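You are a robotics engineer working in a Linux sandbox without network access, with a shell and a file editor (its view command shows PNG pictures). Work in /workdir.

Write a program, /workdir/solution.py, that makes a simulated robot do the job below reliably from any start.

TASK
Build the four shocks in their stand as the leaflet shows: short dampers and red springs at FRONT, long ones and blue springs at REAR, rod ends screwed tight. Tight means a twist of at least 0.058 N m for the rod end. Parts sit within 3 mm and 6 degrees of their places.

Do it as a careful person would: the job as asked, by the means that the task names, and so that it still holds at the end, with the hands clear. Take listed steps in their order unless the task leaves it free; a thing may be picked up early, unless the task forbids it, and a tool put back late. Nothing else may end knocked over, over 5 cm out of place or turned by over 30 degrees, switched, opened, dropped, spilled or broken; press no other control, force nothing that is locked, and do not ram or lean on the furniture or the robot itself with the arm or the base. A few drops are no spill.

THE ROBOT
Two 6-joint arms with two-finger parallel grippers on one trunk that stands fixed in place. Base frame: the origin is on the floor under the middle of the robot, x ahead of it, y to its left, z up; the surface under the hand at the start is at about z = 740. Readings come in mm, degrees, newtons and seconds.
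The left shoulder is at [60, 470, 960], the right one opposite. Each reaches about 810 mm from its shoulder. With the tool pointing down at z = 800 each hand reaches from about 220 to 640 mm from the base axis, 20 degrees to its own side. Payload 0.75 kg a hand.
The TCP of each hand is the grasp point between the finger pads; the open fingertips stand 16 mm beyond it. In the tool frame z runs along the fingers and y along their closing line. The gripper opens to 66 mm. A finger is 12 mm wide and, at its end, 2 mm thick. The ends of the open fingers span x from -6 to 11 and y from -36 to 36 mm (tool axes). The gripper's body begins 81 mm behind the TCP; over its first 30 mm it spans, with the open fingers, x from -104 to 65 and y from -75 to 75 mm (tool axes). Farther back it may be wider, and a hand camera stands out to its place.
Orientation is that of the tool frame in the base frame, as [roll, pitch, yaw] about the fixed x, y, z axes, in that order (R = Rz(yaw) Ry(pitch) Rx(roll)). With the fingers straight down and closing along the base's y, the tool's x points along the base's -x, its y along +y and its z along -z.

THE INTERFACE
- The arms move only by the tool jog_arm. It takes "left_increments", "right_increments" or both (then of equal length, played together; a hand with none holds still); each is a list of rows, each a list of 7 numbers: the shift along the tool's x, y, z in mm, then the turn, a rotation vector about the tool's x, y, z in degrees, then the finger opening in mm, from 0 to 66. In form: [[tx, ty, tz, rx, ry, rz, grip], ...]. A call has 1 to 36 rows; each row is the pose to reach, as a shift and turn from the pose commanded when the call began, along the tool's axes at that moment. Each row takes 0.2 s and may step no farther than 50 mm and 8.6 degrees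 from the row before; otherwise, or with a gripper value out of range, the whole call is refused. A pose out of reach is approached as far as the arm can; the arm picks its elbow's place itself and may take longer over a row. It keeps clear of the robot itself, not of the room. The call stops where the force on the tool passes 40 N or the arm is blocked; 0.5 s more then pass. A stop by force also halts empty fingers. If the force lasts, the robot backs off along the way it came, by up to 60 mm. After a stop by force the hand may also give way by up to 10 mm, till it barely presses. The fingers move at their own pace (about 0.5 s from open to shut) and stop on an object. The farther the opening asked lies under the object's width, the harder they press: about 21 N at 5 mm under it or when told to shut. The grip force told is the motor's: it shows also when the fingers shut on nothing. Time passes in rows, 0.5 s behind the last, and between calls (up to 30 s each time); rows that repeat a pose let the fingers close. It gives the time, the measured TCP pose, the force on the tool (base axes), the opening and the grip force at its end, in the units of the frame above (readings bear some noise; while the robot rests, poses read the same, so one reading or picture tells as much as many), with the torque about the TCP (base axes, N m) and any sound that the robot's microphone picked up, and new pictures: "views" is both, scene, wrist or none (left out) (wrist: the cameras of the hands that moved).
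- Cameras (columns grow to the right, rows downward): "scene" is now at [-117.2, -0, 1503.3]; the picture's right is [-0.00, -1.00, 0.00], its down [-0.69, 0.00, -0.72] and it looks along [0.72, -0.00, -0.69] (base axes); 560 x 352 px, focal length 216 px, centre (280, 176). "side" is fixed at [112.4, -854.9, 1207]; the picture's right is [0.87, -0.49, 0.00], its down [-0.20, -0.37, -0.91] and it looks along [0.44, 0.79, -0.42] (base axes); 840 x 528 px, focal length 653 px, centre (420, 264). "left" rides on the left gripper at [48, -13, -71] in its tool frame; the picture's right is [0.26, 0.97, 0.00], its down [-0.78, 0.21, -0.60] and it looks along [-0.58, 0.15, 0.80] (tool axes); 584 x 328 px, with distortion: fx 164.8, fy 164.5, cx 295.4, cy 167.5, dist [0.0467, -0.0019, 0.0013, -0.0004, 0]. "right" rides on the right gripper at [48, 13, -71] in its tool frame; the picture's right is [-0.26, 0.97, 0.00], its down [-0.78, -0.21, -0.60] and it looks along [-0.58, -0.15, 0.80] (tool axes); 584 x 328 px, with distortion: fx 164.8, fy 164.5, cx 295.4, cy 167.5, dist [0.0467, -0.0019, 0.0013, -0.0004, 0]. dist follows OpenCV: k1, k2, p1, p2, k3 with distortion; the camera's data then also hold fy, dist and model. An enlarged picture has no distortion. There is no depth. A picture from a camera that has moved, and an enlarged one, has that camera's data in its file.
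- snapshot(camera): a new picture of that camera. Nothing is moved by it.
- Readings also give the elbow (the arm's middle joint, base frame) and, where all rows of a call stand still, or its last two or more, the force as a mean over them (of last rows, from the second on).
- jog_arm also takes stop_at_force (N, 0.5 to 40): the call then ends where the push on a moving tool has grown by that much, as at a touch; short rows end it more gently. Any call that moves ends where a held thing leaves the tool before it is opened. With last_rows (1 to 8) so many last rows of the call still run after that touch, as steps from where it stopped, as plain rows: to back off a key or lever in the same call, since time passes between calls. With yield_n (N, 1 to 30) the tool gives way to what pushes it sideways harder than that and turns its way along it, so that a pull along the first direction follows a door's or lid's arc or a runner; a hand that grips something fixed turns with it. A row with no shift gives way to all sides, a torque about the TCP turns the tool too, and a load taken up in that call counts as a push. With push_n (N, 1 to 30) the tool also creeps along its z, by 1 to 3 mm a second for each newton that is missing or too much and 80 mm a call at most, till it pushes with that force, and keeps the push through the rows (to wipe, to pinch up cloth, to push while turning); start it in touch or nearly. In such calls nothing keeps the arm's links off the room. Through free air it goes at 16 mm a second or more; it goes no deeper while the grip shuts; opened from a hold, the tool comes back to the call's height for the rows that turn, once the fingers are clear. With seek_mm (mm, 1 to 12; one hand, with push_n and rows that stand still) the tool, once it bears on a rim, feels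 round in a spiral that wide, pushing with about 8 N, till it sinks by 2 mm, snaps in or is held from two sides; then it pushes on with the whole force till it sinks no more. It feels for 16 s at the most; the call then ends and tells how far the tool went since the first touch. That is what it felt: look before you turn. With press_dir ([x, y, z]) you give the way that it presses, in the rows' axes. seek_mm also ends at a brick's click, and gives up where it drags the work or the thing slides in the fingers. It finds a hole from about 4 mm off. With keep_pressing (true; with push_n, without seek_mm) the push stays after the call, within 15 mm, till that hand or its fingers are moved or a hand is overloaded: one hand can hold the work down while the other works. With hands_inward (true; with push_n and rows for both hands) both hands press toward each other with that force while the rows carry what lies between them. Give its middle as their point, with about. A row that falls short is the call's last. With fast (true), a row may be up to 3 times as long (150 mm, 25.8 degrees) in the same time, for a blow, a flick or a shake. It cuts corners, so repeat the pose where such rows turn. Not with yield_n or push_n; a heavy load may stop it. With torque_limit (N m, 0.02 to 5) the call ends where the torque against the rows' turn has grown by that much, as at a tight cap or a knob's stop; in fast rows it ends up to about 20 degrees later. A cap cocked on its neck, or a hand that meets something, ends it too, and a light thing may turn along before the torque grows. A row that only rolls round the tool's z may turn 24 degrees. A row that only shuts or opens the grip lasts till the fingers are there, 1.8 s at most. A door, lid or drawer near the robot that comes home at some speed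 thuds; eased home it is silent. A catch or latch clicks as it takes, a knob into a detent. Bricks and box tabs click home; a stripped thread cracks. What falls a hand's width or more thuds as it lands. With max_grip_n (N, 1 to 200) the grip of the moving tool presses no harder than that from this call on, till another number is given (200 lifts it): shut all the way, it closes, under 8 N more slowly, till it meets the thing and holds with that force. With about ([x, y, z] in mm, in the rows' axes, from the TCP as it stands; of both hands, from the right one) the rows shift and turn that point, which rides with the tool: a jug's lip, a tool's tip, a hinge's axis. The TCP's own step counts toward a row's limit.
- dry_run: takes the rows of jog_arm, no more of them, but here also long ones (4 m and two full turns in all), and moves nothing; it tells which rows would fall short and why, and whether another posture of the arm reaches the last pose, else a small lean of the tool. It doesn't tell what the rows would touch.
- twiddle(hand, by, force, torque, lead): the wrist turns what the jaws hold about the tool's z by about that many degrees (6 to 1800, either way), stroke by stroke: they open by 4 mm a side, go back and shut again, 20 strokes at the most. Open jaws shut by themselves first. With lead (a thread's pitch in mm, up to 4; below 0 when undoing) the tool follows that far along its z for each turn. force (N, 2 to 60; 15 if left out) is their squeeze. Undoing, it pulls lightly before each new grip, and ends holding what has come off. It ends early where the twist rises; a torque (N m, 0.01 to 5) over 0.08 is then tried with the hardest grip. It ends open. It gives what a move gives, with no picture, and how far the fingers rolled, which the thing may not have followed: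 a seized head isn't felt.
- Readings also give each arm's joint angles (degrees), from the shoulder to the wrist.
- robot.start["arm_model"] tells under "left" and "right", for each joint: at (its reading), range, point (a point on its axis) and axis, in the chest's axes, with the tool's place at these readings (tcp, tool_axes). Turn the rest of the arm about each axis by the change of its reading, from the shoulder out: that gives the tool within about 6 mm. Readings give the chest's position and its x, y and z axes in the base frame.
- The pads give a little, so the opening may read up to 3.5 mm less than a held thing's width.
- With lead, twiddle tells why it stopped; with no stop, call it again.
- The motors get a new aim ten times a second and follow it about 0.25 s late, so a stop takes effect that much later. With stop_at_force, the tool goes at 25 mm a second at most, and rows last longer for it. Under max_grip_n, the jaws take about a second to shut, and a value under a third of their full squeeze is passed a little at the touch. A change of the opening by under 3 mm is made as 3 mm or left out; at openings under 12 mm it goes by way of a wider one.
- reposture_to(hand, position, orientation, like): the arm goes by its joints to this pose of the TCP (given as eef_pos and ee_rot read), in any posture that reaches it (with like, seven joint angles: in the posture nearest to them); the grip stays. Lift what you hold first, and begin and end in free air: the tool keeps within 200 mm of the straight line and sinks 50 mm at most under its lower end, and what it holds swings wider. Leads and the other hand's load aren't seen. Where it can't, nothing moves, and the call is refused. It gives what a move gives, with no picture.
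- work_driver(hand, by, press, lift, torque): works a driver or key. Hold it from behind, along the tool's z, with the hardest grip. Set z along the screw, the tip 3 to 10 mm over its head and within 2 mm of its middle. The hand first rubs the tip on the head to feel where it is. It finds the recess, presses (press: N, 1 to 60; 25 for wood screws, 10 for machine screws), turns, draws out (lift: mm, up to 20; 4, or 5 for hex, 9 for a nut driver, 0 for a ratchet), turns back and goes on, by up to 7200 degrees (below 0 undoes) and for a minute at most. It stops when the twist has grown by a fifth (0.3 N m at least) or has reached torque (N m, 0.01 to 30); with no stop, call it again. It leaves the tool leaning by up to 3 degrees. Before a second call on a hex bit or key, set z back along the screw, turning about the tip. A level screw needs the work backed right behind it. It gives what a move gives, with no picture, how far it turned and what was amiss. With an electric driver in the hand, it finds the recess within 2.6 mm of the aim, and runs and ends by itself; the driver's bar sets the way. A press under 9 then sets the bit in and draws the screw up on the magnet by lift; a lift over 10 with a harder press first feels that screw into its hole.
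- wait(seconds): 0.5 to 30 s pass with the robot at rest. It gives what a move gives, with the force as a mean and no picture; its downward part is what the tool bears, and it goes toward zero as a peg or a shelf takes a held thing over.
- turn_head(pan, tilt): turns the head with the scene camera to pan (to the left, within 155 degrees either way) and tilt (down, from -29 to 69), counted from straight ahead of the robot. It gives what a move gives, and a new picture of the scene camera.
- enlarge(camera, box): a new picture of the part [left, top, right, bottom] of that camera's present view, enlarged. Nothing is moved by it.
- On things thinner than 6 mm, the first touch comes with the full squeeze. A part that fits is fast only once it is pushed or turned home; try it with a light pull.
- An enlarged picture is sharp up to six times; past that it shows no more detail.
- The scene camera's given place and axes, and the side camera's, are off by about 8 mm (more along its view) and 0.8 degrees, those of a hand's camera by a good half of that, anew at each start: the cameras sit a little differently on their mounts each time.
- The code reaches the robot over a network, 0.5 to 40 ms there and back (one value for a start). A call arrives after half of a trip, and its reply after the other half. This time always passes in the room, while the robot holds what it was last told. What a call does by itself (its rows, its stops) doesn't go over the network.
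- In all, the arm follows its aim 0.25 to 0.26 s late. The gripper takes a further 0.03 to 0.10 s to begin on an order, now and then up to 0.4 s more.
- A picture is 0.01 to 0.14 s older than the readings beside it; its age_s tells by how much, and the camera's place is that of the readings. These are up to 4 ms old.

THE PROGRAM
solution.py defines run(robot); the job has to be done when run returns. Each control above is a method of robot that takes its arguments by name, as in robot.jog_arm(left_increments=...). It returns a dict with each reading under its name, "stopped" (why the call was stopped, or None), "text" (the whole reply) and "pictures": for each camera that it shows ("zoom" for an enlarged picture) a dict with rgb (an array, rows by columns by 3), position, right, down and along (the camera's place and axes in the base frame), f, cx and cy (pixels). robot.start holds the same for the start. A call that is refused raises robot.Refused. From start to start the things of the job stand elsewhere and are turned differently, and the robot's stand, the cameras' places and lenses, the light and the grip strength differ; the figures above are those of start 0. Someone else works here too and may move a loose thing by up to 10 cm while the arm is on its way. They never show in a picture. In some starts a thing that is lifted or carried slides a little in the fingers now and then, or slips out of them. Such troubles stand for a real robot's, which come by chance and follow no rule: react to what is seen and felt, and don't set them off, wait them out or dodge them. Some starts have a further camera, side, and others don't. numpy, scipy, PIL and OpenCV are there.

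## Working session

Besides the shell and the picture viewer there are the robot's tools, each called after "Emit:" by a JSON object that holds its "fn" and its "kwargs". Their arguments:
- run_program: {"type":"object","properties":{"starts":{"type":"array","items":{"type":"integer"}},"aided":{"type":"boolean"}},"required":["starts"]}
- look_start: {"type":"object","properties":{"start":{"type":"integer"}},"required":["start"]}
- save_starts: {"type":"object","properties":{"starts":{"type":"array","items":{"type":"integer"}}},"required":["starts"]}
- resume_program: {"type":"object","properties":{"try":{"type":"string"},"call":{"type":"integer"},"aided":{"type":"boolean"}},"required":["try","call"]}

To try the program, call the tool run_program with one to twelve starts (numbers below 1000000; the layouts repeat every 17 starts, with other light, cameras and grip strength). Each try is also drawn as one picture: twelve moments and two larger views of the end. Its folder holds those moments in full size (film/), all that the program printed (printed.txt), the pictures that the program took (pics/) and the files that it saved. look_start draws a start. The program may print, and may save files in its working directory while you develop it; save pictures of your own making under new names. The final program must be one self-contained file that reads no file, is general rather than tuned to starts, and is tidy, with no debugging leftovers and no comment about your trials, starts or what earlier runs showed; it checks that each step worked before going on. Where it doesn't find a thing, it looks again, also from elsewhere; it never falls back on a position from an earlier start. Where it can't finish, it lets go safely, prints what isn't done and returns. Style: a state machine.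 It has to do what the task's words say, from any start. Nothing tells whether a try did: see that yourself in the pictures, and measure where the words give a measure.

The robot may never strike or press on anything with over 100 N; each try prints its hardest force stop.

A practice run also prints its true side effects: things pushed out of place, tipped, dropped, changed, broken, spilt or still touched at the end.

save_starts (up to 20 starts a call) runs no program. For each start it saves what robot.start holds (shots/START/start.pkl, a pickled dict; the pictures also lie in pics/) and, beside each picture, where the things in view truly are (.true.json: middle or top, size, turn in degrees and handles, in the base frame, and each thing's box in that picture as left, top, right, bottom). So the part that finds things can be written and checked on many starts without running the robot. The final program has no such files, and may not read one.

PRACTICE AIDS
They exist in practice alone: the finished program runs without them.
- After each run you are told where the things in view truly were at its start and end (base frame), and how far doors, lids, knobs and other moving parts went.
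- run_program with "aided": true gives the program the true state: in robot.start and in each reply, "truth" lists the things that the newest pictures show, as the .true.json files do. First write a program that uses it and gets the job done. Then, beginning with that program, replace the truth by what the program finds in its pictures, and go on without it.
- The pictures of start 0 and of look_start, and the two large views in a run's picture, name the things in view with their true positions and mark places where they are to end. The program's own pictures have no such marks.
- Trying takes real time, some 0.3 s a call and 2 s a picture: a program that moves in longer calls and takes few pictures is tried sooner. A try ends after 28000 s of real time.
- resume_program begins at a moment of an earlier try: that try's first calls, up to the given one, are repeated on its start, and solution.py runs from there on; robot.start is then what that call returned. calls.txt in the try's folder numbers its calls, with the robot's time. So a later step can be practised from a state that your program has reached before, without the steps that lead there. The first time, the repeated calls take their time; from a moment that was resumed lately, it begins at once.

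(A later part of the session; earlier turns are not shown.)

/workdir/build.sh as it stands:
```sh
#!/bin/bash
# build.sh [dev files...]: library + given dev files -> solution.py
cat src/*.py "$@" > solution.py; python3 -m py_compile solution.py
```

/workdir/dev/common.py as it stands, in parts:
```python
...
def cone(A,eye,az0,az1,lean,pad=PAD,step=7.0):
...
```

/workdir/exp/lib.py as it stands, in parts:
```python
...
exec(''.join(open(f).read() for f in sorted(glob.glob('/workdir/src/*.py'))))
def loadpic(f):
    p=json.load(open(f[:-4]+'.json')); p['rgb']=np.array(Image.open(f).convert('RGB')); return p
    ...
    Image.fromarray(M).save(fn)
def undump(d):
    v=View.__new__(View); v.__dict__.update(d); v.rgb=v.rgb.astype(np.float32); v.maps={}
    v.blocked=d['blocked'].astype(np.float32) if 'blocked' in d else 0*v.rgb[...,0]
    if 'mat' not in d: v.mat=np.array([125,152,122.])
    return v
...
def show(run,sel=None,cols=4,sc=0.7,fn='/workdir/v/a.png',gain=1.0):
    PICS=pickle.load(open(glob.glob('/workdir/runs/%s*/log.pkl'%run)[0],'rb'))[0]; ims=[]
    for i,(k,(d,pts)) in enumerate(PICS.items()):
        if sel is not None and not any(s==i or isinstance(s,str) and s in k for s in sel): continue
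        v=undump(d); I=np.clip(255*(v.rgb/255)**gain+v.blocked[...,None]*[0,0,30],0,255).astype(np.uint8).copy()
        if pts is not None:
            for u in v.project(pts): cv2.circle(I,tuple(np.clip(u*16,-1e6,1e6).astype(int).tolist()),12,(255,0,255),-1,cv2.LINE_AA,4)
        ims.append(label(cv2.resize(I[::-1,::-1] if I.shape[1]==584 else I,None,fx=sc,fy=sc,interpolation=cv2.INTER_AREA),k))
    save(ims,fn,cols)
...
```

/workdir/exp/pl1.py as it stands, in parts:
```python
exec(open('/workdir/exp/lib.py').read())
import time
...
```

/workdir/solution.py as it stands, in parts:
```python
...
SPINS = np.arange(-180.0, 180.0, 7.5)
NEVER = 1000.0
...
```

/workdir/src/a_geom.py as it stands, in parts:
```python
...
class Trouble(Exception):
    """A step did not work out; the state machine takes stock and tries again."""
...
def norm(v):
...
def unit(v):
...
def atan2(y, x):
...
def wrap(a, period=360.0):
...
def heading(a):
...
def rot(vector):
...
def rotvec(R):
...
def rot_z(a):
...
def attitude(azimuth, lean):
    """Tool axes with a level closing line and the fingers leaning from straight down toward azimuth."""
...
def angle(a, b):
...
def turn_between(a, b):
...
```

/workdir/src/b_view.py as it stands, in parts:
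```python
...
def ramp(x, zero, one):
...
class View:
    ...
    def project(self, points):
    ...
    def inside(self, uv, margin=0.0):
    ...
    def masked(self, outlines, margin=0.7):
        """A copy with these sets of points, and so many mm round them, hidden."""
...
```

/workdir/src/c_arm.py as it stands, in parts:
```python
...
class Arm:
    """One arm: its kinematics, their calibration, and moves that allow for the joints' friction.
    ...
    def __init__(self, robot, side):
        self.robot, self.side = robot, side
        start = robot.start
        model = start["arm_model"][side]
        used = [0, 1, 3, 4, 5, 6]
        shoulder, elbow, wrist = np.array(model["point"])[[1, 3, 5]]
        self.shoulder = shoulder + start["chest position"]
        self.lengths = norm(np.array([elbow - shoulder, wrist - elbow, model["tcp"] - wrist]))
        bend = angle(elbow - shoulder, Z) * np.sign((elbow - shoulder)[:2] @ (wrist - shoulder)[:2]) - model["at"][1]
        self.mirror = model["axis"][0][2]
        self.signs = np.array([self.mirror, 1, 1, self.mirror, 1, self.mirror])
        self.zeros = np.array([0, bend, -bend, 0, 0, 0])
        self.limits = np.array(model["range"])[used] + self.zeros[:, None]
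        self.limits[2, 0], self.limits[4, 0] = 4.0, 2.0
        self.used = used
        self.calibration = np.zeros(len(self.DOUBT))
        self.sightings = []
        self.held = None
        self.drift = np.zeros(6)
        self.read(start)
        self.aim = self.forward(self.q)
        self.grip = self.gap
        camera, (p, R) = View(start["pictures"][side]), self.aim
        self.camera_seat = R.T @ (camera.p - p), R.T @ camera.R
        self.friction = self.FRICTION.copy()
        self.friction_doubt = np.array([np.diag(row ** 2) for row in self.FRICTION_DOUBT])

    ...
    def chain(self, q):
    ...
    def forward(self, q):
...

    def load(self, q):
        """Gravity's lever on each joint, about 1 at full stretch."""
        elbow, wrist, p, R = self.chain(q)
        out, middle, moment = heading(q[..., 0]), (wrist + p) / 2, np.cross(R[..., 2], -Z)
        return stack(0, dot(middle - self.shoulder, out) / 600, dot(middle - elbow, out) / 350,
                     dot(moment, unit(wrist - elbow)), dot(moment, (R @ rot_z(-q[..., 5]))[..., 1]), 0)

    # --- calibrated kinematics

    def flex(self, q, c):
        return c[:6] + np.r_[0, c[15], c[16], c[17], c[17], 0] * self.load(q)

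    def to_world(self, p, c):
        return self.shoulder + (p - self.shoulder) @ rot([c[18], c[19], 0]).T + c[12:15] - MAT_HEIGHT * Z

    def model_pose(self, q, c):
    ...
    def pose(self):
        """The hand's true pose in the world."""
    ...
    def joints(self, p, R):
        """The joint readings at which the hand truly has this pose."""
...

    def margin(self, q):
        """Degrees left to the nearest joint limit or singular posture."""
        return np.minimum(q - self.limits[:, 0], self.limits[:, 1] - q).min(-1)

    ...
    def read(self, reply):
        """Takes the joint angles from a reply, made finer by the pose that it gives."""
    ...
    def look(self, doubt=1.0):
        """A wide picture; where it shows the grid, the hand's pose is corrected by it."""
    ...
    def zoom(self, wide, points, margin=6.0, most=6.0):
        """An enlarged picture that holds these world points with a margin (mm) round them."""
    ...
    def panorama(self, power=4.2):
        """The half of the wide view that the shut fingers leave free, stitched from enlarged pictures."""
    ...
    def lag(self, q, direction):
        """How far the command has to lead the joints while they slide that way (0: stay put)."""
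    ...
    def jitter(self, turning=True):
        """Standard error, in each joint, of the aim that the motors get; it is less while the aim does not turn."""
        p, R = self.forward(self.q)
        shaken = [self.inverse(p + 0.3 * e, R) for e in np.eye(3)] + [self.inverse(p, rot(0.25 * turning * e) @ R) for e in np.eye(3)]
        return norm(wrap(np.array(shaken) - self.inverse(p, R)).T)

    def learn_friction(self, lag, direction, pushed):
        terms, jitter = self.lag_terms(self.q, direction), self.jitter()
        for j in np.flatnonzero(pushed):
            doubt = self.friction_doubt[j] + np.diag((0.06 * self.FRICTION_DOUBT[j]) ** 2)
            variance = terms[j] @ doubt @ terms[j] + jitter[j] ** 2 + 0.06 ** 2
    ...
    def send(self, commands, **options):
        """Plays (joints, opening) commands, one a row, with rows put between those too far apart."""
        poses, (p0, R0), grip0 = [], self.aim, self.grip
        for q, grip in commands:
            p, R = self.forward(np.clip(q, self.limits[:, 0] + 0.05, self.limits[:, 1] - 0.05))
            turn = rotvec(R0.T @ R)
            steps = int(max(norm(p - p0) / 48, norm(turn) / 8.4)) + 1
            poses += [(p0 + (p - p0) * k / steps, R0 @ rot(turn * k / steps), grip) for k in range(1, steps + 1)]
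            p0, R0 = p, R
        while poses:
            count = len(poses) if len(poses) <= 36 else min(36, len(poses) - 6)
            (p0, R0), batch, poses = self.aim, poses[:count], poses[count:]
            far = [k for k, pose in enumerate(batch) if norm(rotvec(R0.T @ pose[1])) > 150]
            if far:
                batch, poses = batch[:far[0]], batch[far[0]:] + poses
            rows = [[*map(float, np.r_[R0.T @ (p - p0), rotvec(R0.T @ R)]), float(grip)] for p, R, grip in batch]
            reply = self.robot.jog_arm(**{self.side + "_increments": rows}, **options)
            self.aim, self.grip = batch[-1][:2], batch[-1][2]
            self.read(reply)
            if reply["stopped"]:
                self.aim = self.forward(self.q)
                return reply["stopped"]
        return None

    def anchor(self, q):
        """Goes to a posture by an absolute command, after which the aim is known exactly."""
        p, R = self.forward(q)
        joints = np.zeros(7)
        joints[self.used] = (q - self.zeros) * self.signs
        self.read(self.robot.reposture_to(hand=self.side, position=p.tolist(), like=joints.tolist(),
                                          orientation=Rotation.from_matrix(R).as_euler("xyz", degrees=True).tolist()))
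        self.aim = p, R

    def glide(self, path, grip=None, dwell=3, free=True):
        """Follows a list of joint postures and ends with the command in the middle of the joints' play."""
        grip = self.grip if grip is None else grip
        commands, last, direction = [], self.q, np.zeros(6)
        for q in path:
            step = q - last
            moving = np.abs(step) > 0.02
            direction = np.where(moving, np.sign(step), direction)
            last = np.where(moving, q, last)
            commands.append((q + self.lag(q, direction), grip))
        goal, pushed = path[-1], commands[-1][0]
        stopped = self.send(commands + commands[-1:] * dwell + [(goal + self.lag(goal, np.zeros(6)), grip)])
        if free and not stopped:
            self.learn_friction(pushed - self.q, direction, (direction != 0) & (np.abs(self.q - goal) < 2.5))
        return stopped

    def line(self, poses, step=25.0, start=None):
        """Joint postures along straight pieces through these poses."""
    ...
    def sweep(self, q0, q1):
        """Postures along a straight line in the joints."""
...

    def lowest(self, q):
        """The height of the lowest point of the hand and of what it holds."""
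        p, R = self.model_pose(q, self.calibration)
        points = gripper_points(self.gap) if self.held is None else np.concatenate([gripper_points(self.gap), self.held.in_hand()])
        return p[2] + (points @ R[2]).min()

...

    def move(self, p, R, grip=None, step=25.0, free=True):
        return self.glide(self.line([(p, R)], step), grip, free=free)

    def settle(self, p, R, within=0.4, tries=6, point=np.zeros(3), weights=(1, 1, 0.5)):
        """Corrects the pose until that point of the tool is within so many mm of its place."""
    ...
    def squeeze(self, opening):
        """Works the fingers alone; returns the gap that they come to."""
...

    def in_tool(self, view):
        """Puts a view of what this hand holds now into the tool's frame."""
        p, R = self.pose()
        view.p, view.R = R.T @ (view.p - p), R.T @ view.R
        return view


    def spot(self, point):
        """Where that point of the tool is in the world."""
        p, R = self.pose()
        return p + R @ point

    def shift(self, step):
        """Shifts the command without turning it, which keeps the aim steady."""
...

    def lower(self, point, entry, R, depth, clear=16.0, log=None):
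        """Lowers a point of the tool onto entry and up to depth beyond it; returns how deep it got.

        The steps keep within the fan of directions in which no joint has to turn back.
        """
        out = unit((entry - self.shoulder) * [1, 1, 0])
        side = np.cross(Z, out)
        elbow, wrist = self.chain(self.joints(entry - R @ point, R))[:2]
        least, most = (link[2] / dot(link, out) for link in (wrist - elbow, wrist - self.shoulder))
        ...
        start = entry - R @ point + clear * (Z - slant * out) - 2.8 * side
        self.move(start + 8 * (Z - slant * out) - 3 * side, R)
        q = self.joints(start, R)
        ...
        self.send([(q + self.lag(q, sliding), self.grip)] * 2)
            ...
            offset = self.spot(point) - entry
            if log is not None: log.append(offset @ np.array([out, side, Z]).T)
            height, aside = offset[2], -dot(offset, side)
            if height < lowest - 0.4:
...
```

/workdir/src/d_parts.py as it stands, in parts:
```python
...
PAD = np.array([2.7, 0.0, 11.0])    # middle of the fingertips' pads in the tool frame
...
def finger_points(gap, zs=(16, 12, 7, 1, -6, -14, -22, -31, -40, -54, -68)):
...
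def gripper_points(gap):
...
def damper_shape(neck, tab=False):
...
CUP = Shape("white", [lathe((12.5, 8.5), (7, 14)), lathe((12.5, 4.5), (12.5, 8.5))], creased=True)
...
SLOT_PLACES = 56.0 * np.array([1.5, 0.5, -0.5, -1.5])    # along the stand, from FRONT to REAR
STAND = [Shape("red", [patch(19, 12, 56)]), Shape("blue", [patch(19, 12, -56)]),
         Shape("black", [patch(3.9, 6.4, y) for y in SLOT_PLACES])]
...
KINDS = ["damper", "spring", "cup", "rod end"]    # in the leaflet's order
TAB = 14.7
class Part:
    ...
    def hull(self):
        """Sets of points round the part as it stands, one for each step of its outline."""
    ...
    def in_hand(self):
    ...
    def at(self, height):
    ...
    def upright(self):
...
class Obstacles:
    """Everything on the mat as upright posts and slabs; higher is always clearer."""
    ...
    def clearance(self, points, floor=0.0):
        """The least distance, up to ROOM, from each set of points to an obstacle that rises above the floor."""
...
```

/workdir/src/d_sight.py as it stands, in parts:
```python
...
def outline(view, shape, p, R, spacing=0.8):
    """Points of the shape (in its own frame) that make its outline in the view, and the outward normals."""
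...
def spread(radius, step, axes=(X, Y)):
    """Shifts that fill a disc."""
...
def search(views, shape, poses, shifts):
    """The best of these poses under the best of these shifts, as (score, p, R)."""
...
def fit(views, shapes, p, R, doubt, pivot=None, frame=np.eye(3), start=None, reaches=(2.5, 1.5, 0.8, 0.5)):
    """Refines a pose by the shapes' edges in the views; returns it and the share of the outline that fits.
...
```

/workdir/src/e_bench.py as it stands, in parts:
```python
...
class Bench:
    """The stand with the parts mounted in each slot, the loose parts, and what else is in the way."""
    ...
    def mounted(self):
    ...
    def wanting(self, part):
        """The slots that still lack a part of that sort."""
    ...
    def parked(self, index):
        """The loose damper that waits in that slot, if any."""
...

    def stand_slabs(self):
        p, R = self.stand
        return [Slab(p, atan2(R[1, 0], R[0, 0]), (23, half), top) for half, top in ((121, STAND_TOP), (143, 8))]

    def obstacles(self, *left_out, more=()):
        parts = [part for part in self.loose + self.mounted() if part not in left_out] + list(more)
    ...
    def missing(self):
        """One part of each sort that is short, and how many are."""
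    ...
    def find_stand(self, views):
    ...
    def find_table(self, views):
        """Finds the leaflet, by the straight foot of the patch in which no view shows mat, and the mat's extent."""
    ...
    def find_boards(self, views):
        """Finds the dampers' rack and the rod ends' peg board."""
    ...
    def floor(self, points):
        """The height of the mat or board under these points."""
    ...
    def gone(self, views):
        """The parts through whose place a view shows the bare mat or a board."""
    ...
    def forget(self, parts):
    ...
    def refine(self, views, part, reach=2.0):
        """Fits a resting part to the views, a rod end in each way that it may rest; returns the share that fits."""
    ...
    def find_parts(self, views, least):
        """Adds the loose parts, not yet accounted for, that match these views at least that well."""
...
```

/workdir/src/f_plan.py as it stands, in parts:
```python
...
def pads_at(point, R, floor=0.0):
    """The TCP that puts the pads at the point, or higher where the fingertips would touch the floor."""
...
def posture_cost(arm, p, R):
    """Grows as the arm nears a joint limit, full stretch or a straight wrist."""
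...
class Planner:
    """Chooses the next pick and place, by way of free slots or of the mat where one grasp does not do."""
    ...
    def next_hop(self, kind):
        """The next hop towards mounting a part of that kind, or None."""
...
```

```bash
cd /workdir && python3 - <<'E'
s=open('src/c_arm.py').read()
s=s.replace('''        """Plays (joints, opening) commands, one a row, with rows put between those too far apart."""''','''        """Plays (joints, opening) commands, one a row, with rows put between those too far apart.

        Returns why the robot stopped if the options ask for a stop; any other stop is trouble.
        """''')
s=s.replace('''            if reply["stopped"]:
                self.aim = self.forward(self.q)
                return reply["stopped"]
        return None
''','''            p, R = self.forward(self.q)
            if reply["stopped"] or norm(p - self.aim[0]) > 70 or norm(rotvec(R @ self.aim[1].T)) > 14:
                self.aim, self.adrift = (p, R), True
                if options and reply["stopped"]:
                    return reply["stopped"]
                raise Trouble(f"the {self.side} arm was held up: {reply['stopped'] or 'it fell short'}")
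        return None
''')
s=s.replace("        self.held = None\n","        self.held, self.adrift = None, True\n")
s=s.replace('''        self.aim = p, R

    def glide(self, path, grip=None, dwell=3, free=True):
        """Follows a list of joint postures and ends with the command in the middle of the joints' play."""
        grip = self.grip if grip is None else grip
        commands''','''        self.aim, self.adrift = (p, R), False

    def regain(self):
        """After a stop the aim is not known: lifts the hand clear and anchors it there."""
        if self.adrift:
            self.shift(45 * Z)
            self.anchor(self.q + self.lag(self.q, np.zeros(6)))

    def leading(self, path, grip):
        """The commands that draw the joints along these postures, and the way in which each joint slides last."""
        commands''')
s=s.replace('''        goal, pushed = path[-1], commands[-1][0]
        stopped = self.send(commands + commands[-1:] * dwell + [(goal + self.lag(goal, np.zeros(6)), grip)])
        if free and not stopped:
            self.learn_friction(pushed - self.q, direction, (direction != 0) & (np.abs(self.q - goal) < 2.5))
        return stopped
''','''        return commands, direction

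    def glide(self, path, grip=None, dwell=3, free=True):
        """Follows a list of joint postures and ends with the command in the middle of the joints' play."""
        grip = self.grip if grip is None else grip
        (commands, direction), goal = self.leading(path, grip), path[-1]
        self.send(commands + commands[-1:] * dwell + [(goal + self.lag(goal, np.zeros(6)), grip)])
        if free:
            self.learn_friction(commands[-1][0] - self.q, direction, (direction != 0) & (np.abs(self.q - goal) < 2.5))

    def relax(self):
        """Takes off whatever force the hand exerts."""
        self.send([(self.q + self.lag(self.q, np.zeros(6)), self.grip)])
''')
a=s.index("    def lowest(self, q):"); b=s.index("    def move(self")
s=s[:a]+'''    def cone(self, point, pad, R, turn):
        """Postures that turn the tool from R round the upright through the point, with that point of the tool on it."""
        return [self.joints(point - turned @ pad, turned) for turned in rot_z(np.linspace(0, turn, int(abs(turn) / 7) + 2)[1:]) @ R]

    def bulk(self):
        """Points over the hand and what it holds, in the tool's frame."""
        return np.concatenate([gripper_points(self.gap)] + ([self.held.in_hand()] if self.held else []))

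    def over(self, p, R, ceiling):
        """The place straight over p at which the hand and what it holds clear the ceiling."""
        return p + max(ceiling - p[2] - (self.bulk() @ R[2]).min(), 0) * Z

    def rise(self, ceiling):
        p, R = self.pose()
        if self.over(p, R, ceiling)[2] > p[2] + 4:
            self.move(self.over(p, R, ceiling), R)

    def swing(self, p, R, ceiling, walls, grip=None):
        """Goes to a pose by the joints, with the shoulder raised wherever the way would dip under the ceiling or meet a wall."""
        path, bulk = np.array(self.sweep(self.q, self.joints(p, R))), self.bulk()
        raised = np.zeros(len(path))
        for k, q in enumerate(path[:-1]):
            spare = min(20, 7 * (k + 1), 7 * (len(path) - 1 - k))
            while raised[k] < 40:
                place, axes = self.model_pose(q - raised[k] * np.eye(6)[1], self.calibration)
                points = bulk @ axes.T + place
                if points[:, 2].min() > ceiling + spare - 3 and walls.clearance(points) > spare / 2:
                    break
                raised[k] += 1
        apart = np.abs(np.subtract.outer(*[np.arange(len(path))] * 2))
        path[:-1, 1] -= (raised - 3 * apart).max(1)[:-1]
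        self.glide(list(path), grip)

'''+s[b:]
s=s.replace("        return self.glide(self.line([(p, R)], step), grip, free=free)","        self.glide(self.line([(p, R)], step), grip, free=free)")
a=s.index("    def in_tool"); b=s.index("    def spot(")
s=s[:a]+s[b:]
s=s.replace("depth, clear=16.0, log=None):","depth, clear=16.0):").replace("            if log is not None: log.append(offset @ np.array([out, side, Z]).T)\n","            trace(offset @ np.array([out, side, Z]).T)\n")
open('src/c_arm.py','w').write(s)
s=open('src/e_bench.py').read()
s=s.replace('''    def stand_slabs(self):
        p, R = self.stand
''','''    def stand_slabs(self):
        if self.stand is None:
            return []
        p, R = self.stand
''')
open('src/e_bench.py','w').write(s)
E
cat > src/g_job.py <<'E'


# ---------------------------------------------------------------- the job

# Hand poses as x, distance to the hand's own side, z, azimuth and lean.
CALIBRATION_POSES = [(330, 330, 200, 20, 0), (330, 330, 185, -60, 0), (330, 330, 185, 100, 0), (300, 80, 185, 55, 0),
                     (400, 50, 185, 50, 35), (380, 150, 185, 85, 30), (400, 300, 185, -15, 30), (430, 420, 185, 10, 25),
                     (400, 420, 185, 10, -20), (520, 100, 185, 40, 20)]
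LOOKOUTS = [(190, 280, 430, 8, 26), (270, 170, 380, 5, 8), (400, 430, 370, 45, 25)]
TIGHTENING = 0.11    # N m, about twice what the task asks for
THREAD_TRAVEL = 4.9


def azimuth(R):
    """The way that the tool faces, read off its closing line."""
    return atan2(-R[0, 1], R[1, 1])


class Job:
    """The state machine: each state is a method that returns the next state."""

    def __init__(self, robot):
        self.robot, self.bench = robot, Bench()
        self.arms = [Arm(robot, "right"), Arm(robot, "left")]
        self.sketches, self.failed = [], []
        self.hop = self.turning = None
        self.hops = self.troubles = 0

    def run(self, state):
        while state:
            try:
                state = state()
            except (Trouble, self.robot.Refused) as trouble:
                note("TROUBLE", state.__name__, trouble)
                self.troubles += 1
                state = self.recover if self.troubles < 30 else None
        self.report()

    # --- getting about

    def other(self, arm):
        return self.arms[arm is self.arms[0]]

    def ceiling(self):
        return 168.0 if self.bench.stand is None or self.bench.missing() and not any(arm.held for arm in self.arms) \
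            else self.bench.obstacles().ceiling()

    def travel(self, arm, p, R, grip=None):
        """Goes up, over everything, and ends at this pose or straight over it."""
        ceiling = self.ceiling()
        arm.rise(ceiling)
        arm.swing(arm.over(p, R, ceiling), R, ceiling, Obstacles([], self.bench.leaflet), grip)

    def go_to(self, arm, station, grip=None):
        x, y, z, facing, lean = station
        p = np.array([x, -arm.mirror * y, z], float)
        if norm(arm.pose()[0] - p) > 20:
            self.travel(arm, p, attitude(arm.mirror * facing, lean), grip)

    def park(self, arm):
        self.go_to(arm, LOOKOUTS[0], 0)

    def watch(self, arm, point):
        """Sends the other hand to where its camera sees the point from the side; returns the hands that see it."""
        watcher, obstacles = self.other(arm), self.bench.obstacles()
        distance, facing = (a.ravel() for a in np.meshgrid([150.0, 200.0, 260.0], SPINS))
        R = attitude(facing, 35)
        p = np.r_[point[:2], max(self.ceiling() + 18, 175)] - distance[:, None] * heading(facing)
        cost = posture_cost(watcher, p, R) + ((np.abs(wrap(facing - azimuth(arm.pose()[1]))) - 90) / 15) ** 2 + distance / 30
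        busy = cKDTree(np.r_[arm.bulk() @ arm.pose()[1].T + arm.pose()[0], arm.links(arm.q)])
        for k in np.flatnonzero(cost < NEVER):
            hand, camera = gripper_points(66) @ R[k].T + p[k], p[k] + R[k] @ watcher.camera_seat[0]
            ray = point + 8 * Z + np.arange(28, norm(camera - point), 6)[:, None] * unit(camera - point)
            room = busy.query(np.r_[hand, watcher.links(watcher.joints(p[k], R[k]))])[0].min()
            cost[k] += NEVER * (room < 70 or obstacles.clearance(hand) < 10) + 20 * ramp(room, 110, 70) + 30 * ramp(obstacles.clearance(ray), 8, 0)
        best = cost.argmin()
        note("watch", facing[best], distance[best], cost[best])
        if cost[best] >= NEVER:
            return [arm]
        self.travel(watcher, p[best], R[best], 66)
        return [arm, watcher]

    # --- measuring

    def close_up(self, arm, points, margin, *shown):
        """An enlarged view of these points, with the parts that may confuse it hidden."""
        view = arm.zoom(arm.look(), points, margin)
        p, R = self.other(arm).pose()
        outlines = [finger @ R.T + p for finger in finger_points(self.other(arm).gap)]
        outlines += [piece for part in self.bench.loose + self.bench.mounted() if part not in shown for piece in part.hull()]
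        return view.masked([piece for piece in outlines if view.inside(view.project(piece)).any()])

    def sight(self, arm, part):
        """Measures a resting part from close by."""
        view = self.close_up(arm, [part.at(35 * (part.kind == "damper")), part.at(min(part.height, part.neck))], 24, part)
        middle, before = part.at(part.middle), part.R
        yaws = [0.0] if part.upright() and part.kind != "rod end" else np.arange(-45.0, 46.0, 15.0)
        poses = [(middle - part.middle * R[:, 2], R) for R in rot_z(np.array(yaws)) @ part.R]
        score, part.p, part.R = search([view], part.shape, poses, spread(12, 1.0))
        share = self.bench.refine([view], part, 3.0)
        part.R = max(part.R, part.R @ rot_z(180), key=lambda R: np.sum(R * before))
        note("sight", score, share, part.at(part.middle) - middle, rotvec(part.R @ before.T))
        keep("sight", view, part.shape, part.p, part.R)
        return score > 0.55 and share > 0.4

    def gauge(self, eyes, entry):
        """Measures how the part sits in the hand, against the stand or cup that it is to meet at entry."""
        arm, part, slot = self.hop.arm, self.hop.part, self.hop.slot
        shock = [] if slot is None else self.bench.shocks[slot]
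        guide = [] if slot is None else {"damper": STAND, "rod end": [CUP]}.get(part.kind, [])
        guide_p, guide_R = (shock[-1].p, shock[-1].R) if shock else self.bench.stand
        p, R = arm.pose()
        points = [entry, p + R @ part.seat[0], p + R @ PAD]
        points += [guide_p + 4 * Z] if guide == [CUP] else [guide_p + np.sign(SLOT_PLACES[slot]) * 50 * guide_R[:, 1]] if guide else []
        views = [self.close_up(eye, points, 14, *shock) for eye in eyes]
        p, R = arm.pose()
        part.p, part.R = p + R @ part.seat[0], R @ part.seat[1]
        for view in views if guide else []:
            ray = unit(guide_p - view.p)
            across = unit(np.cross(Z, ray))
            frame = np.array([across, np.cross(ray, across), ray]).T
            seen, _, share = fit([view.masked(part.hull(), 2)], guide, guide_p, guide_R, [2, 2, 0.3, 0.01, 0.01, 0.01], frame=frame)
            view.p = view.p - (seen - guide_p) * (share > 0.3)
            note(" guide", share, (seen - guide_p) @ frame)
            keep("guide", view, guide[-1], guide_p, guide_R)
        if guide == STAND:
            views = [view.masked([piece @ guide_R.T + guide_p for piece in STAND[2].pieces], 0.3) for view in views]
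        shape = damper_shape(part.neck, tab=True) if part.kind == "damper" else part.shape
        pads = p + R @ PAD
        poses = [(pads + turn @ (part.p - pads), turn @ part.R) for turn in rot(np.arange(-24.0, 25.0, 6.0)[:, None] * R[:, 1])]
        score, found_p, found_R = search(views, shape, poses, spread(8, 1.0, (R[:, 0], R[:, 2])))
        doubt = [3, 3, 3, 5, 5, 0.1 if part.round else 8]
        fits = [fit(views, [shape], found_p, found_R @ rot_z(yaw), doubt, pads) for yaw in ([-8, 8] if part.kind == "damper" else [0])]
        found_p, found_R, share = max(fits, key=lambda item: item[2])
        note("gauge", score, share, found_p - part.p, rotvec(found_R @ part.R.T))
        for view in views: keep("held", view, shape, found_p, found_R)
        if share < 0.35:
            raise Trouble(f"the {part} does not show between the fingers")
        part.p, part.R, part.seat = found_p, found_R, (R.T @ (found_p - p), R.T @ found_R)

    # --- states

    def calibrate(self):
        """Fits each arm's model to where its camera finds itself over the mat's grid."""
        for arm in self.arms:
            arm.anchor(arm.joints(np.array([300, -arm.mirror * 330, 280.0]), attitude(0, 0)))
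        for arm in self.arms:
            arm.calibration[12:15] = self.arms[0].calibration[12:15]
            for station in CALIBRATION_POSES:
                self.travel(arm, np.array(station[:3]) * [1.0, -arm.mirror, 1.0], attitude(arm.mirror * station[3], station[4]))
                view = arm.look(9.0 if not arm.sightings else 4.5 if len(arm.sightings) < 3 else 3.0)
                if view.errors is not None:
                    arm.sightings.append((arm.q, view.p, view.R, view.errors))
                    self.sketches.append(view)
                    arm.calibrate()
            note("calibrated", len(arm.sightings), arm.calibration[:6], arm.calibration[12:15])
            self.park(arm)
        return self.survey

    def survey(self):
        """Checks that the parts are where they were, and looks from more and more places for those that are not."""
        bench, views = self.bench, []
        for arm in self.arms:
            self.park(arm)
        if not bench.missing() and not bench.gone([arm.look() for arm in self.arms]):
            return self.choose
        for lookout, least in zip(LOOKOUTS, (0.8, 0.7, 0.5)):
            for arm in self.arms:
                self.go_to(arm, lookout, 0)
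            views += [arm.panorama() for arm in self.arms]
            if bench.stand is None:
                bench.find_stand(views)
                if bench.stand is None:
                    continue
                bench.find_table(views + self.sketches)
                self.sketches = []
            bench.find_boards(views)
            note("gone", [str(part) for part in bench.gone(views)])
            bench.forget(bench.gone(views))
            bench.find_parts(views, least)
            if not bench.missing():
                break
        note("survey", len(views), [(str(part), count) for part, count in bench.missing()])
        shot(self, views)
        for arm in self.arms:
            self.park(arm)
        return self.finish if bench.stand is None else self.choose

    def choose(self):
        """Takes up the leaflet's steps in their order."""
        bench = self.bench
        checkpoint(self)
        self.hops += 1
        for kind in KINDS[min(map(len, bench.shocks)):] if self.hops < 80 else []:
            self.hop = Planner(self.arms, bench, self.failed).next_hop(kind)
            if self.hop:
                note("HOP", self.hops, describe(self.hop))
                return self.pick
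            break
        return self.finish

    def pick(self):
        """Goes over the part, measures it and takes it."""
        hop, bench = self.hop, self.bench
        arm, part = hop.arm, hop.part
        waist, opening = (PINCH_WAIST, PINCH_OPENING) if hop.pinch else (part.waist, part.opening)

        def grasp_pose():
            R = part.R @ hop.grasp
            return pads_at(part.at(waist), R, part.floor()), R

        p, R = planned = grasp_pose()
        hover = (np.concatenate(part.hull())[:, 2].max() - part.at(waist)[2] + 24) * Z
        self.travel(arm, p, R, opening)
        arm.move(p + hover, R)
        if not self.sight(arm, part):
            bench.loose = [other for other in bench.loose if any(other is bench.parked(index) for index in range(4))]
            raise Trouble(f"the {part} is not where it was")
        p, R = grasp_pose()
        if norm(p - planned[0]) > 8 or norm(rotvec(R @ planned[1].T)) > 14:
            self.failed.append((part.at(part.middle), planned[1]))
            return self.choose
        arm.settle(p + 0.6 * hover, R, 2.0, 2)
        error = arm.settle(p, R, 0.9, 5)
        p, R = arm.pose()
        gap, by_faces = arm.squeeze(0), abs(hop.grasp[0, 1]) > 0.7
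        low, high = (5, 27) if hop.pinch else part.gaps if part.kind != "rod end" else (5.5, 9.5) if by_faces else (11, 14.5)
        note("grip", error, gap)
        if not low < gap < high:
            arm.squeeze(opening)
            bench.loose.remove(part)
            raise Trouble(f"the fingers did not close on the {part}")
        bench.loose.remove(part)
        arm.held, part.seat = part, ((part.at(waist) - p) @ R * [1, 0, 1] - waist * hop.grasp[2], hop.grasp.T)
        return self.carry

    def carry(self):
        arm, part, goal = self.hop.arm, self.hop.part, self.hop.goal
        R, gap = goal.R @ self.hop.grasp, arm.gap
        self.travel(arm, goal.p - R @ part.seat[0], R)
        note("carried", arm.gap)
        if arm.gap < min(gap - 2, 5):
            raise Trouble(f"the {part} has left the fingers")
        return self.place if goal.upright() else self.lay_down

    def lay_down(self):
        """Lays the part on the mat; the survey then finds how it has come to lie."""
        arm, part, goal = self.hop.arm, self.hop.part, self.hop.goal
        waist = PINCH_WAIST if self.hop.pinch else part.waist
        R, point = goal.R @ self.hop.grasp, part.seat[0] + waist * part.seat[1][:, 2]
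        depth = arm.lower(point, goal.at(waist), R, 1.0)
        note("laid", depth)
        self.let_go(arm, PINCH_OPENING if self.hop.pinch else part.opening)
        return self.survey

    def place(self):
        """Lowers the part upright onto the mat, into its slot, or onto its shock."""
        arm, part, goal, slot = self.hop.arm, self.hop.part, self.hop.goal, self.hop.slot
        # Height over the goal at which the part meets what takes it, and the least and most that it has to go on from there.
        height, least, most = (0.0, -2.0, 1.5) if slot is None else {
            "damper": (TAB, 12.0, 15.7), "spring": (part.neck - 34, part.neck - 39, part.neck - 36),
            "cup": (20.0, 18.6, 21.0), "rod end": (6.2, -0.5, 3.0)}[part.kind]
        entry, eyes = goal.p + height * Z, None
        hover = (44 if part.kind == "spring" and slot is not None else 18) * Z
        R = goal.R @ self.hop.grasp
        for attempt in range(5):
            arm.move(entry + hover - R @ part.seat[0], R)
            eyes = eyes or self.watch(arm, entry)
            for _ in range(2):
                self.gauge(eyes, entry)
                R = turn_between(part.R[:, 2], Z) @ arm.pose()[1]
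                if part.kind == "damper":
                    R = rot_z(wrap(azimuth(goal.R) - azimuth(R @ part.seat[1]), 180)) @ R
                if norm(rotvec(R @ arm.pose()[1].T)) < 7:
                    break
                arm.move(entry + hover - R @ part.seat[0], R)
            if posture_cost(arm, goal.p - R @ part.seat[0], R) >= NEVER:
                raise Trouble(f"the {part} has slid too far in the fingers")
            depth = arm.lower(part.seat[0], entry, R, min(most, 21))
            if most > 21 and depth > 19:
                arm.move(entry - most * Z - R @ part.seat[0], R, free=False)
                depth = (entry - arm.spot(part.seat[0]))[2]
            note("depth", depth, traced())
            for eye in eyes[1:]: keep("down", eye.zoom(eye.look(), [entry, entry + 15 * Z], 15))
            if slot is not None and part.kind == "rod end":
                if least < depth < most:
                    return self.start_thread
            elif depth > least:
                return self.release
        raise Trouble(f"the {part} does not go home")

    def let_go(self, arm, opening):
        arm.relax()
        arm.squeeze(opening)
        arm.held = None
        arm.rise(self.ceiling())

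    def release(self):
        """Opens the fingers and checks that the part stands where it was put."""
        bench, (_, arm, part, _, goal, slot, _) = self.bench, self.hop
        part.p, part.R = goal.p, goal.R
        due = slot in bench.wanting(part)
        (bench.shocks[slot] if due else bench.loose).append(part)
        self.let_go(arm, part.opening)
        shock = [] if slot is None else bench.shocks[slot]
        points = [part.at(35 * (part.kind == "damper")), part.at(min(part.height, part.neck))]
        views = [self.close_up(eye, points, 16, part, *shock) for eye in self.arms if norm(eye.pose()[0] - part.p) < 350]
        score, p, R = search(views, part.shape, [(part.p, part.R)], np.concatenate([spread(3, 1.5) + z * Z for z in range(-2, 12)]))
        p, R, share = fit(views, [part.shape], p, R, [2, 2, 3, 3, 3, 20 if part.kind == "rod end" else 0.1], p + part.middle * Z)
        note("check", score, share, p + part.middle * R[:, 2] - part.at(part.middle), rotvec(R @ part.R.T))
        for view in views: keep("check", view, part.shape, p, R)
        if score < 0.4 and slot is None:
            bench.loose.remove(part)
        return self.survey

    def start_thread(self):
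        """Gives the rod end its first turn, in the grip that brought it."""
        bench, (_, arm, part, _, goal, slot, _) = self.bench, self.hop
        arm.relax()
        self.park(self.other(arm))
        eye, pad = goal.at(part.waist + THREAD_TRAVEL), part.seat[0] + part.waist * part.seat[1][:, 2]
        arm.glide(arm.cone(eye - 5 * Z, pad, arm.pose()[1], -STROKE), dwell=1, free=False)
        offset = arm.spot(pad) - eye
        note("first", offset, arm.gap)
        if offset[2] < -3.2:
            raise Trouble("the rod end has slipped off the rod")
        R = goal.R @ self.hop.grasp
        part.p, part.R = goal.p, goal.R
        bench.shocks[slot].append(part)
        self.turning = arm, slot, azimuth(R), angle(R[:, 2], -Z)
        arm.squeeze(part.opening)
        arm.held = None
        return self.screw

    def screw(self):
        """Turns the rod end stroke by stroke, the hand swinging round the rod, till two strokes in a row meet the torque."""
        arm, slot, first, lean = self.turning
        part, last = self.bench.shocks[slot][-1], first - STROKE
        now, turned, stops = last + wrap(azimuth(arm.pose()[1]) - last), 0.0, 0
        for stroke in range(48):
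            eye = part.at(part.waist + max(THREAD_TRAVEL - 0.7 * turned / 360, 0.5))
            start = min(now + 86, first) if now < last + 20 else max(now - 2, last + 50)
            R = attitude(start, lean)
            if stops:
                arm.move(eye + 22 * Z - R @ PAD, R)
            else:
                arm.glide(arm.cone(eye, PAD, attitude(now, lean), start - now), dwell=2)
            error = arm.settle(eye - R @ PAD, R, 1.8, 3)
            gap = arm.squeeze(0)
            if gap < 4:
                self.bench.forget([part])
                raise Trouble("the rod end has come off the rod")
            stopped = arm.send(arm.leading(arm.cone(eye - 4 * Z, PAD, R, last - start), 0)[0], torque_limit=TIGHTENING)
            now = last + wrap(azimuth(arm.pose()[1]) - last)
            stroked(arm, start, now, error, gap, stopped)
            turned, stops = turned + start - now - 4, (stops + 1) * bool(stopped)
            arm.squeeze(part.opening)
            arm.regain()
            if stops == 2:
                break
        note("screwed", stroke, turned, stops, strokes())
        arm.rise(self.ceiling())
        eyes = self.watch(arm, part.p)
        views = [self.close_up(eye, [part.p - 12 * Z, part.at(part.height)], 12, *self.bench.shocks[slot]) for eye in eyes]
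        p, R, share = max((fit(views, [part.shape], part.p, rot_z(now + yaw), [2, 2, 3, 2, 2, 15], part.at(12)) for yaw in (0, 90)), key=lambda item: item[2])
        note("seated", share, p + 12 * R[:, 2] - part.at(12), angle(R[:, 2], Z))
        for view in views: keep("seated", view, part.shape, p, R)
        self.bench.tight[slot] = stops == 2
        return self.survey

    def recover(self):
        """Frees the hands after trouble: what they still hold goes back onto the mat."""
        if self.hop:
            self.failed.append((self.hop.part.at(self.hop.part.middle), self.hop.part.R @ self.hop.grasp))
        for arm in self.arms:
            if arm.held and arm.gap > 4:
                return self.finish
            arm.held = None
            arm.squeeze(max(arm.grip, 26))
            arm.regain()
        return self.survey

    def finish(self):
        for arm in self.arms:
            self.park(arm)
        return None

    def report(self):
        for index, shock in enumerate(self.bench.shocks):
            lacking = KINDS[len(shock):] or ["tightening"] * (not self.bench.tight[index])
            if lacking:
                print(f"Not done: shock {index + 1} from the front lacks its {', '.join(lacking)}.")


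def run(robot):
    job = Job(robot)
    job.run(job.calibrate)
E
python3 - <<'E'
s=open('/workdir/src/c_arm.py').read()
s=s.replace('''    def margin(self, q):''','''    def links(self, q):
        """Points along the arm's two links, in the world."""
        elbow, wrist = self.chain(q)[:2]
        return self.to_world(np.r_[np.linspace(self.shoulder, elbow, 6), np.linspace(elbow, wrist, 8)], self.calibration)

    def margin(self, q):''')
open('/workdir/src/c_arm.py','w').write(s)
E
cat > dev/hooks.py <<'E'


import pickle,time,os,sys,traceback,zlib
np.set_printoptions(precision=1,suppress=True,linewidth=200)
NOTES=[]; PICS={}; TRACE=[]; STROKES=[]; DEV={}
def _f(x):
    if isinstance(x,(float,np.floating)): return '%.2f'%x if abs(x)<1 else '%.1f'%x
    if isinstance(x,np.ndarray): return '('+','.join('%.1f'%v for v in x.ravel())+')'
    return str(x)
def note(*a):
    NOTES.append(' '.join(map(_f,a))); open('notes.txt','a').write(NOTES[-1]+'\n')
def trace(x): TRACE.append(x)
def traced():
    t=[x for x in TRACE if x[2]<2.5][:1]+TRACE[-1:]; n=len(TRACE); TRACE.clear(); return '%d:'%n+''.join(map(_f,t))
def roll(A): return np.array(A.reply[A.side+'_wrist_torque'])@A.forward(A.q)[1][:,2]
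def stroked(A,start,now,error,gap,stopped): STROKES.append('%.0f>%.0f e%.1f g%.1f/%.1f t%.2f%s'%(start,now,error,gap,A.gap,roll(A),' STOP '+str(stopped)[:12] if stopped else ''))
def strokes():
    t='\n   '+' | '.join(STROKES); STROKES.clear(); return t
def dump(v):
    return dict(v.__dict__,rgb=cv2.imencode('.jpg',np.clip(v.rgb,0,255).astype(np.uint8),[1,96,cv2.IMWRITE_JPEG_SAMPLING_FACTOR,cv2.IMWRITE_JPEG_SAMPLING_FACTOR_444])[1],blocked=cv2.imencode('.png',(v.blocked>.5).astype(np.uint8))[1],maps={})
def keep(name,v,shape=None,p=None,R=None):
    PICS['%d h%d %s'%(len(PICS),DEV['job'].hops,name)]=(dump(v),None if shape is None else outline(v,shape,p,R)[0]@R.T+p,(p,R))
def shot(job,views):
    for v in views: keep('pano',v)
    note('  parts',' '.join('%s%s(%d,%d,%d)'%(short(p),'' if p.upright() else '_',*p.at(p.height/2)) for p in job.bench.loose))
def short(p):
    c={'damper':'d','spring':'s','cup':'c','rod end':'e'}[p.kind]; return c.upper() if p.long else c
def describe(h):
    f=lambda R:'%d/%d'%(round(azimuth(R)),round(atan2(-R[2,0],-R[2,2])))
    return '%s%s(%d,%d) %s %s>%s%s c%.0f @%d'%(short(h.part),'' if h.part.upright() else '_',*h.part.at(h.part.waist)[:2],h.arm.side[0].upper()+'P'*h.pinch,f(h.part.R@h.grasp),f(h.goal.R@h.grasp),'#%d'%h.slot if h.slot is not None else '(%d,%d)'%tuple(h.goal.at(h.goal.waist)[:2])+'_'*(not h.goal.upright()),h.cost,DEV['robot'].n)
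class Count:
    def __init__(s,robot,n=0): s.r=robot; s.n=n; s.start=robot.start; s.Refused=robot.Refused
    def __getattr__(s,k):
        f=getattr(s.__dict__['r'],k)
        def g(**a):
            s.n+=1; return f(**a)
        return g
def checkpoint(job):
    robot=DEV['robot']
    class Pk(pickle.Pickler):
        def persistent_id(s,o): return 'robot' if o is robot else o.__name__ if isinstance(o,type) and globals().get(o.__name__) is o and o.__module__==Count.__module__ else None
    for A in job.arms: A.reply={k:v for k,v in A.reply.items() if k!='pictures'}
    with open('ck%d.pkl'%(job.hops+1),'wb') as f: Pk(f).dump((robot.n,job))
def restore(path,robot):
    class Up(pickle.Unpickler):
        def persistent_load(s,k): return robot if k=='robot' else globals()[k]
    robot.n,obj=Up(open(path,'rb')).load(); return obj
RESUME=None; UNTIL=999
_choose=Job.choose
def _ch(self):
    if self.hops>=UNTIL: checkpoint(self); return self.finish
    return _choose(self)
_ch.__name__='choose'; Job.choose=_ch
def run(robot):
    robot=DEV['robot']=Count(robot); t=time.time()
    try:
        job=DEV['job']=restore(RESUME,robot) if RESUME else Job(robot)
        job.run(job.choose if RESUME else job.calibrate)
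    except Exception: note('CRASH',traceback.format_exc()[-700:])
    finally:
        pickle.dump((PICS,[]),open('log.pkl','wb'))
        print('hops',DEV['job'].hops,'calls',robot.n,'%.0f s cpu %.0f'%(time.time()-t,time.process_time()),[n[8:90] for n in NOTES if n.startswith('TROUBLE')][:6],[n for n in NOTES if n.startswith('CRASH')])
E
python3 - <<'E'
s=open('/workdir/exp/lib.py').read()
s=s.replace("def undump(d):\n","def undump(d):\n    if d['rgb'].ndim==1: d=dict(d,rgb=cv2.imdecode(d['rgb'],1),blocked=cv2.imdecode(d['blocked'],0))\n")
s=s.replace("for i,(k,(d,pts)) in enumerate(PICS.items()):","for i,(k,(d,pts,*_)) in enumerate(PICS.items()):")
s=s.replace("isinstance(s,str) and s in k for s in sel)","isinstance(s,str) and s.replace('_',' ') in k+' ' for s in sel)")
s=s.replace("def loadpic","exec(open('/workdir/dev/hooks.py').read().replace(\"open('notes.txt','a').write(NOTES[-1]+'\\\\n')\",'print(NOTES[-1])').replace('precision=1','precision=2'))\ndef loadpic")
open('/workdir/exp/lib.py','w').write(s)
E
echo "UNTIL=7" > dev/opt.py; ./build.sh dev/hooks.py dev/opt.py; python3 -c "exec(open('/workdir/exp/lib.py').read())"
```

```text
(no output)
```

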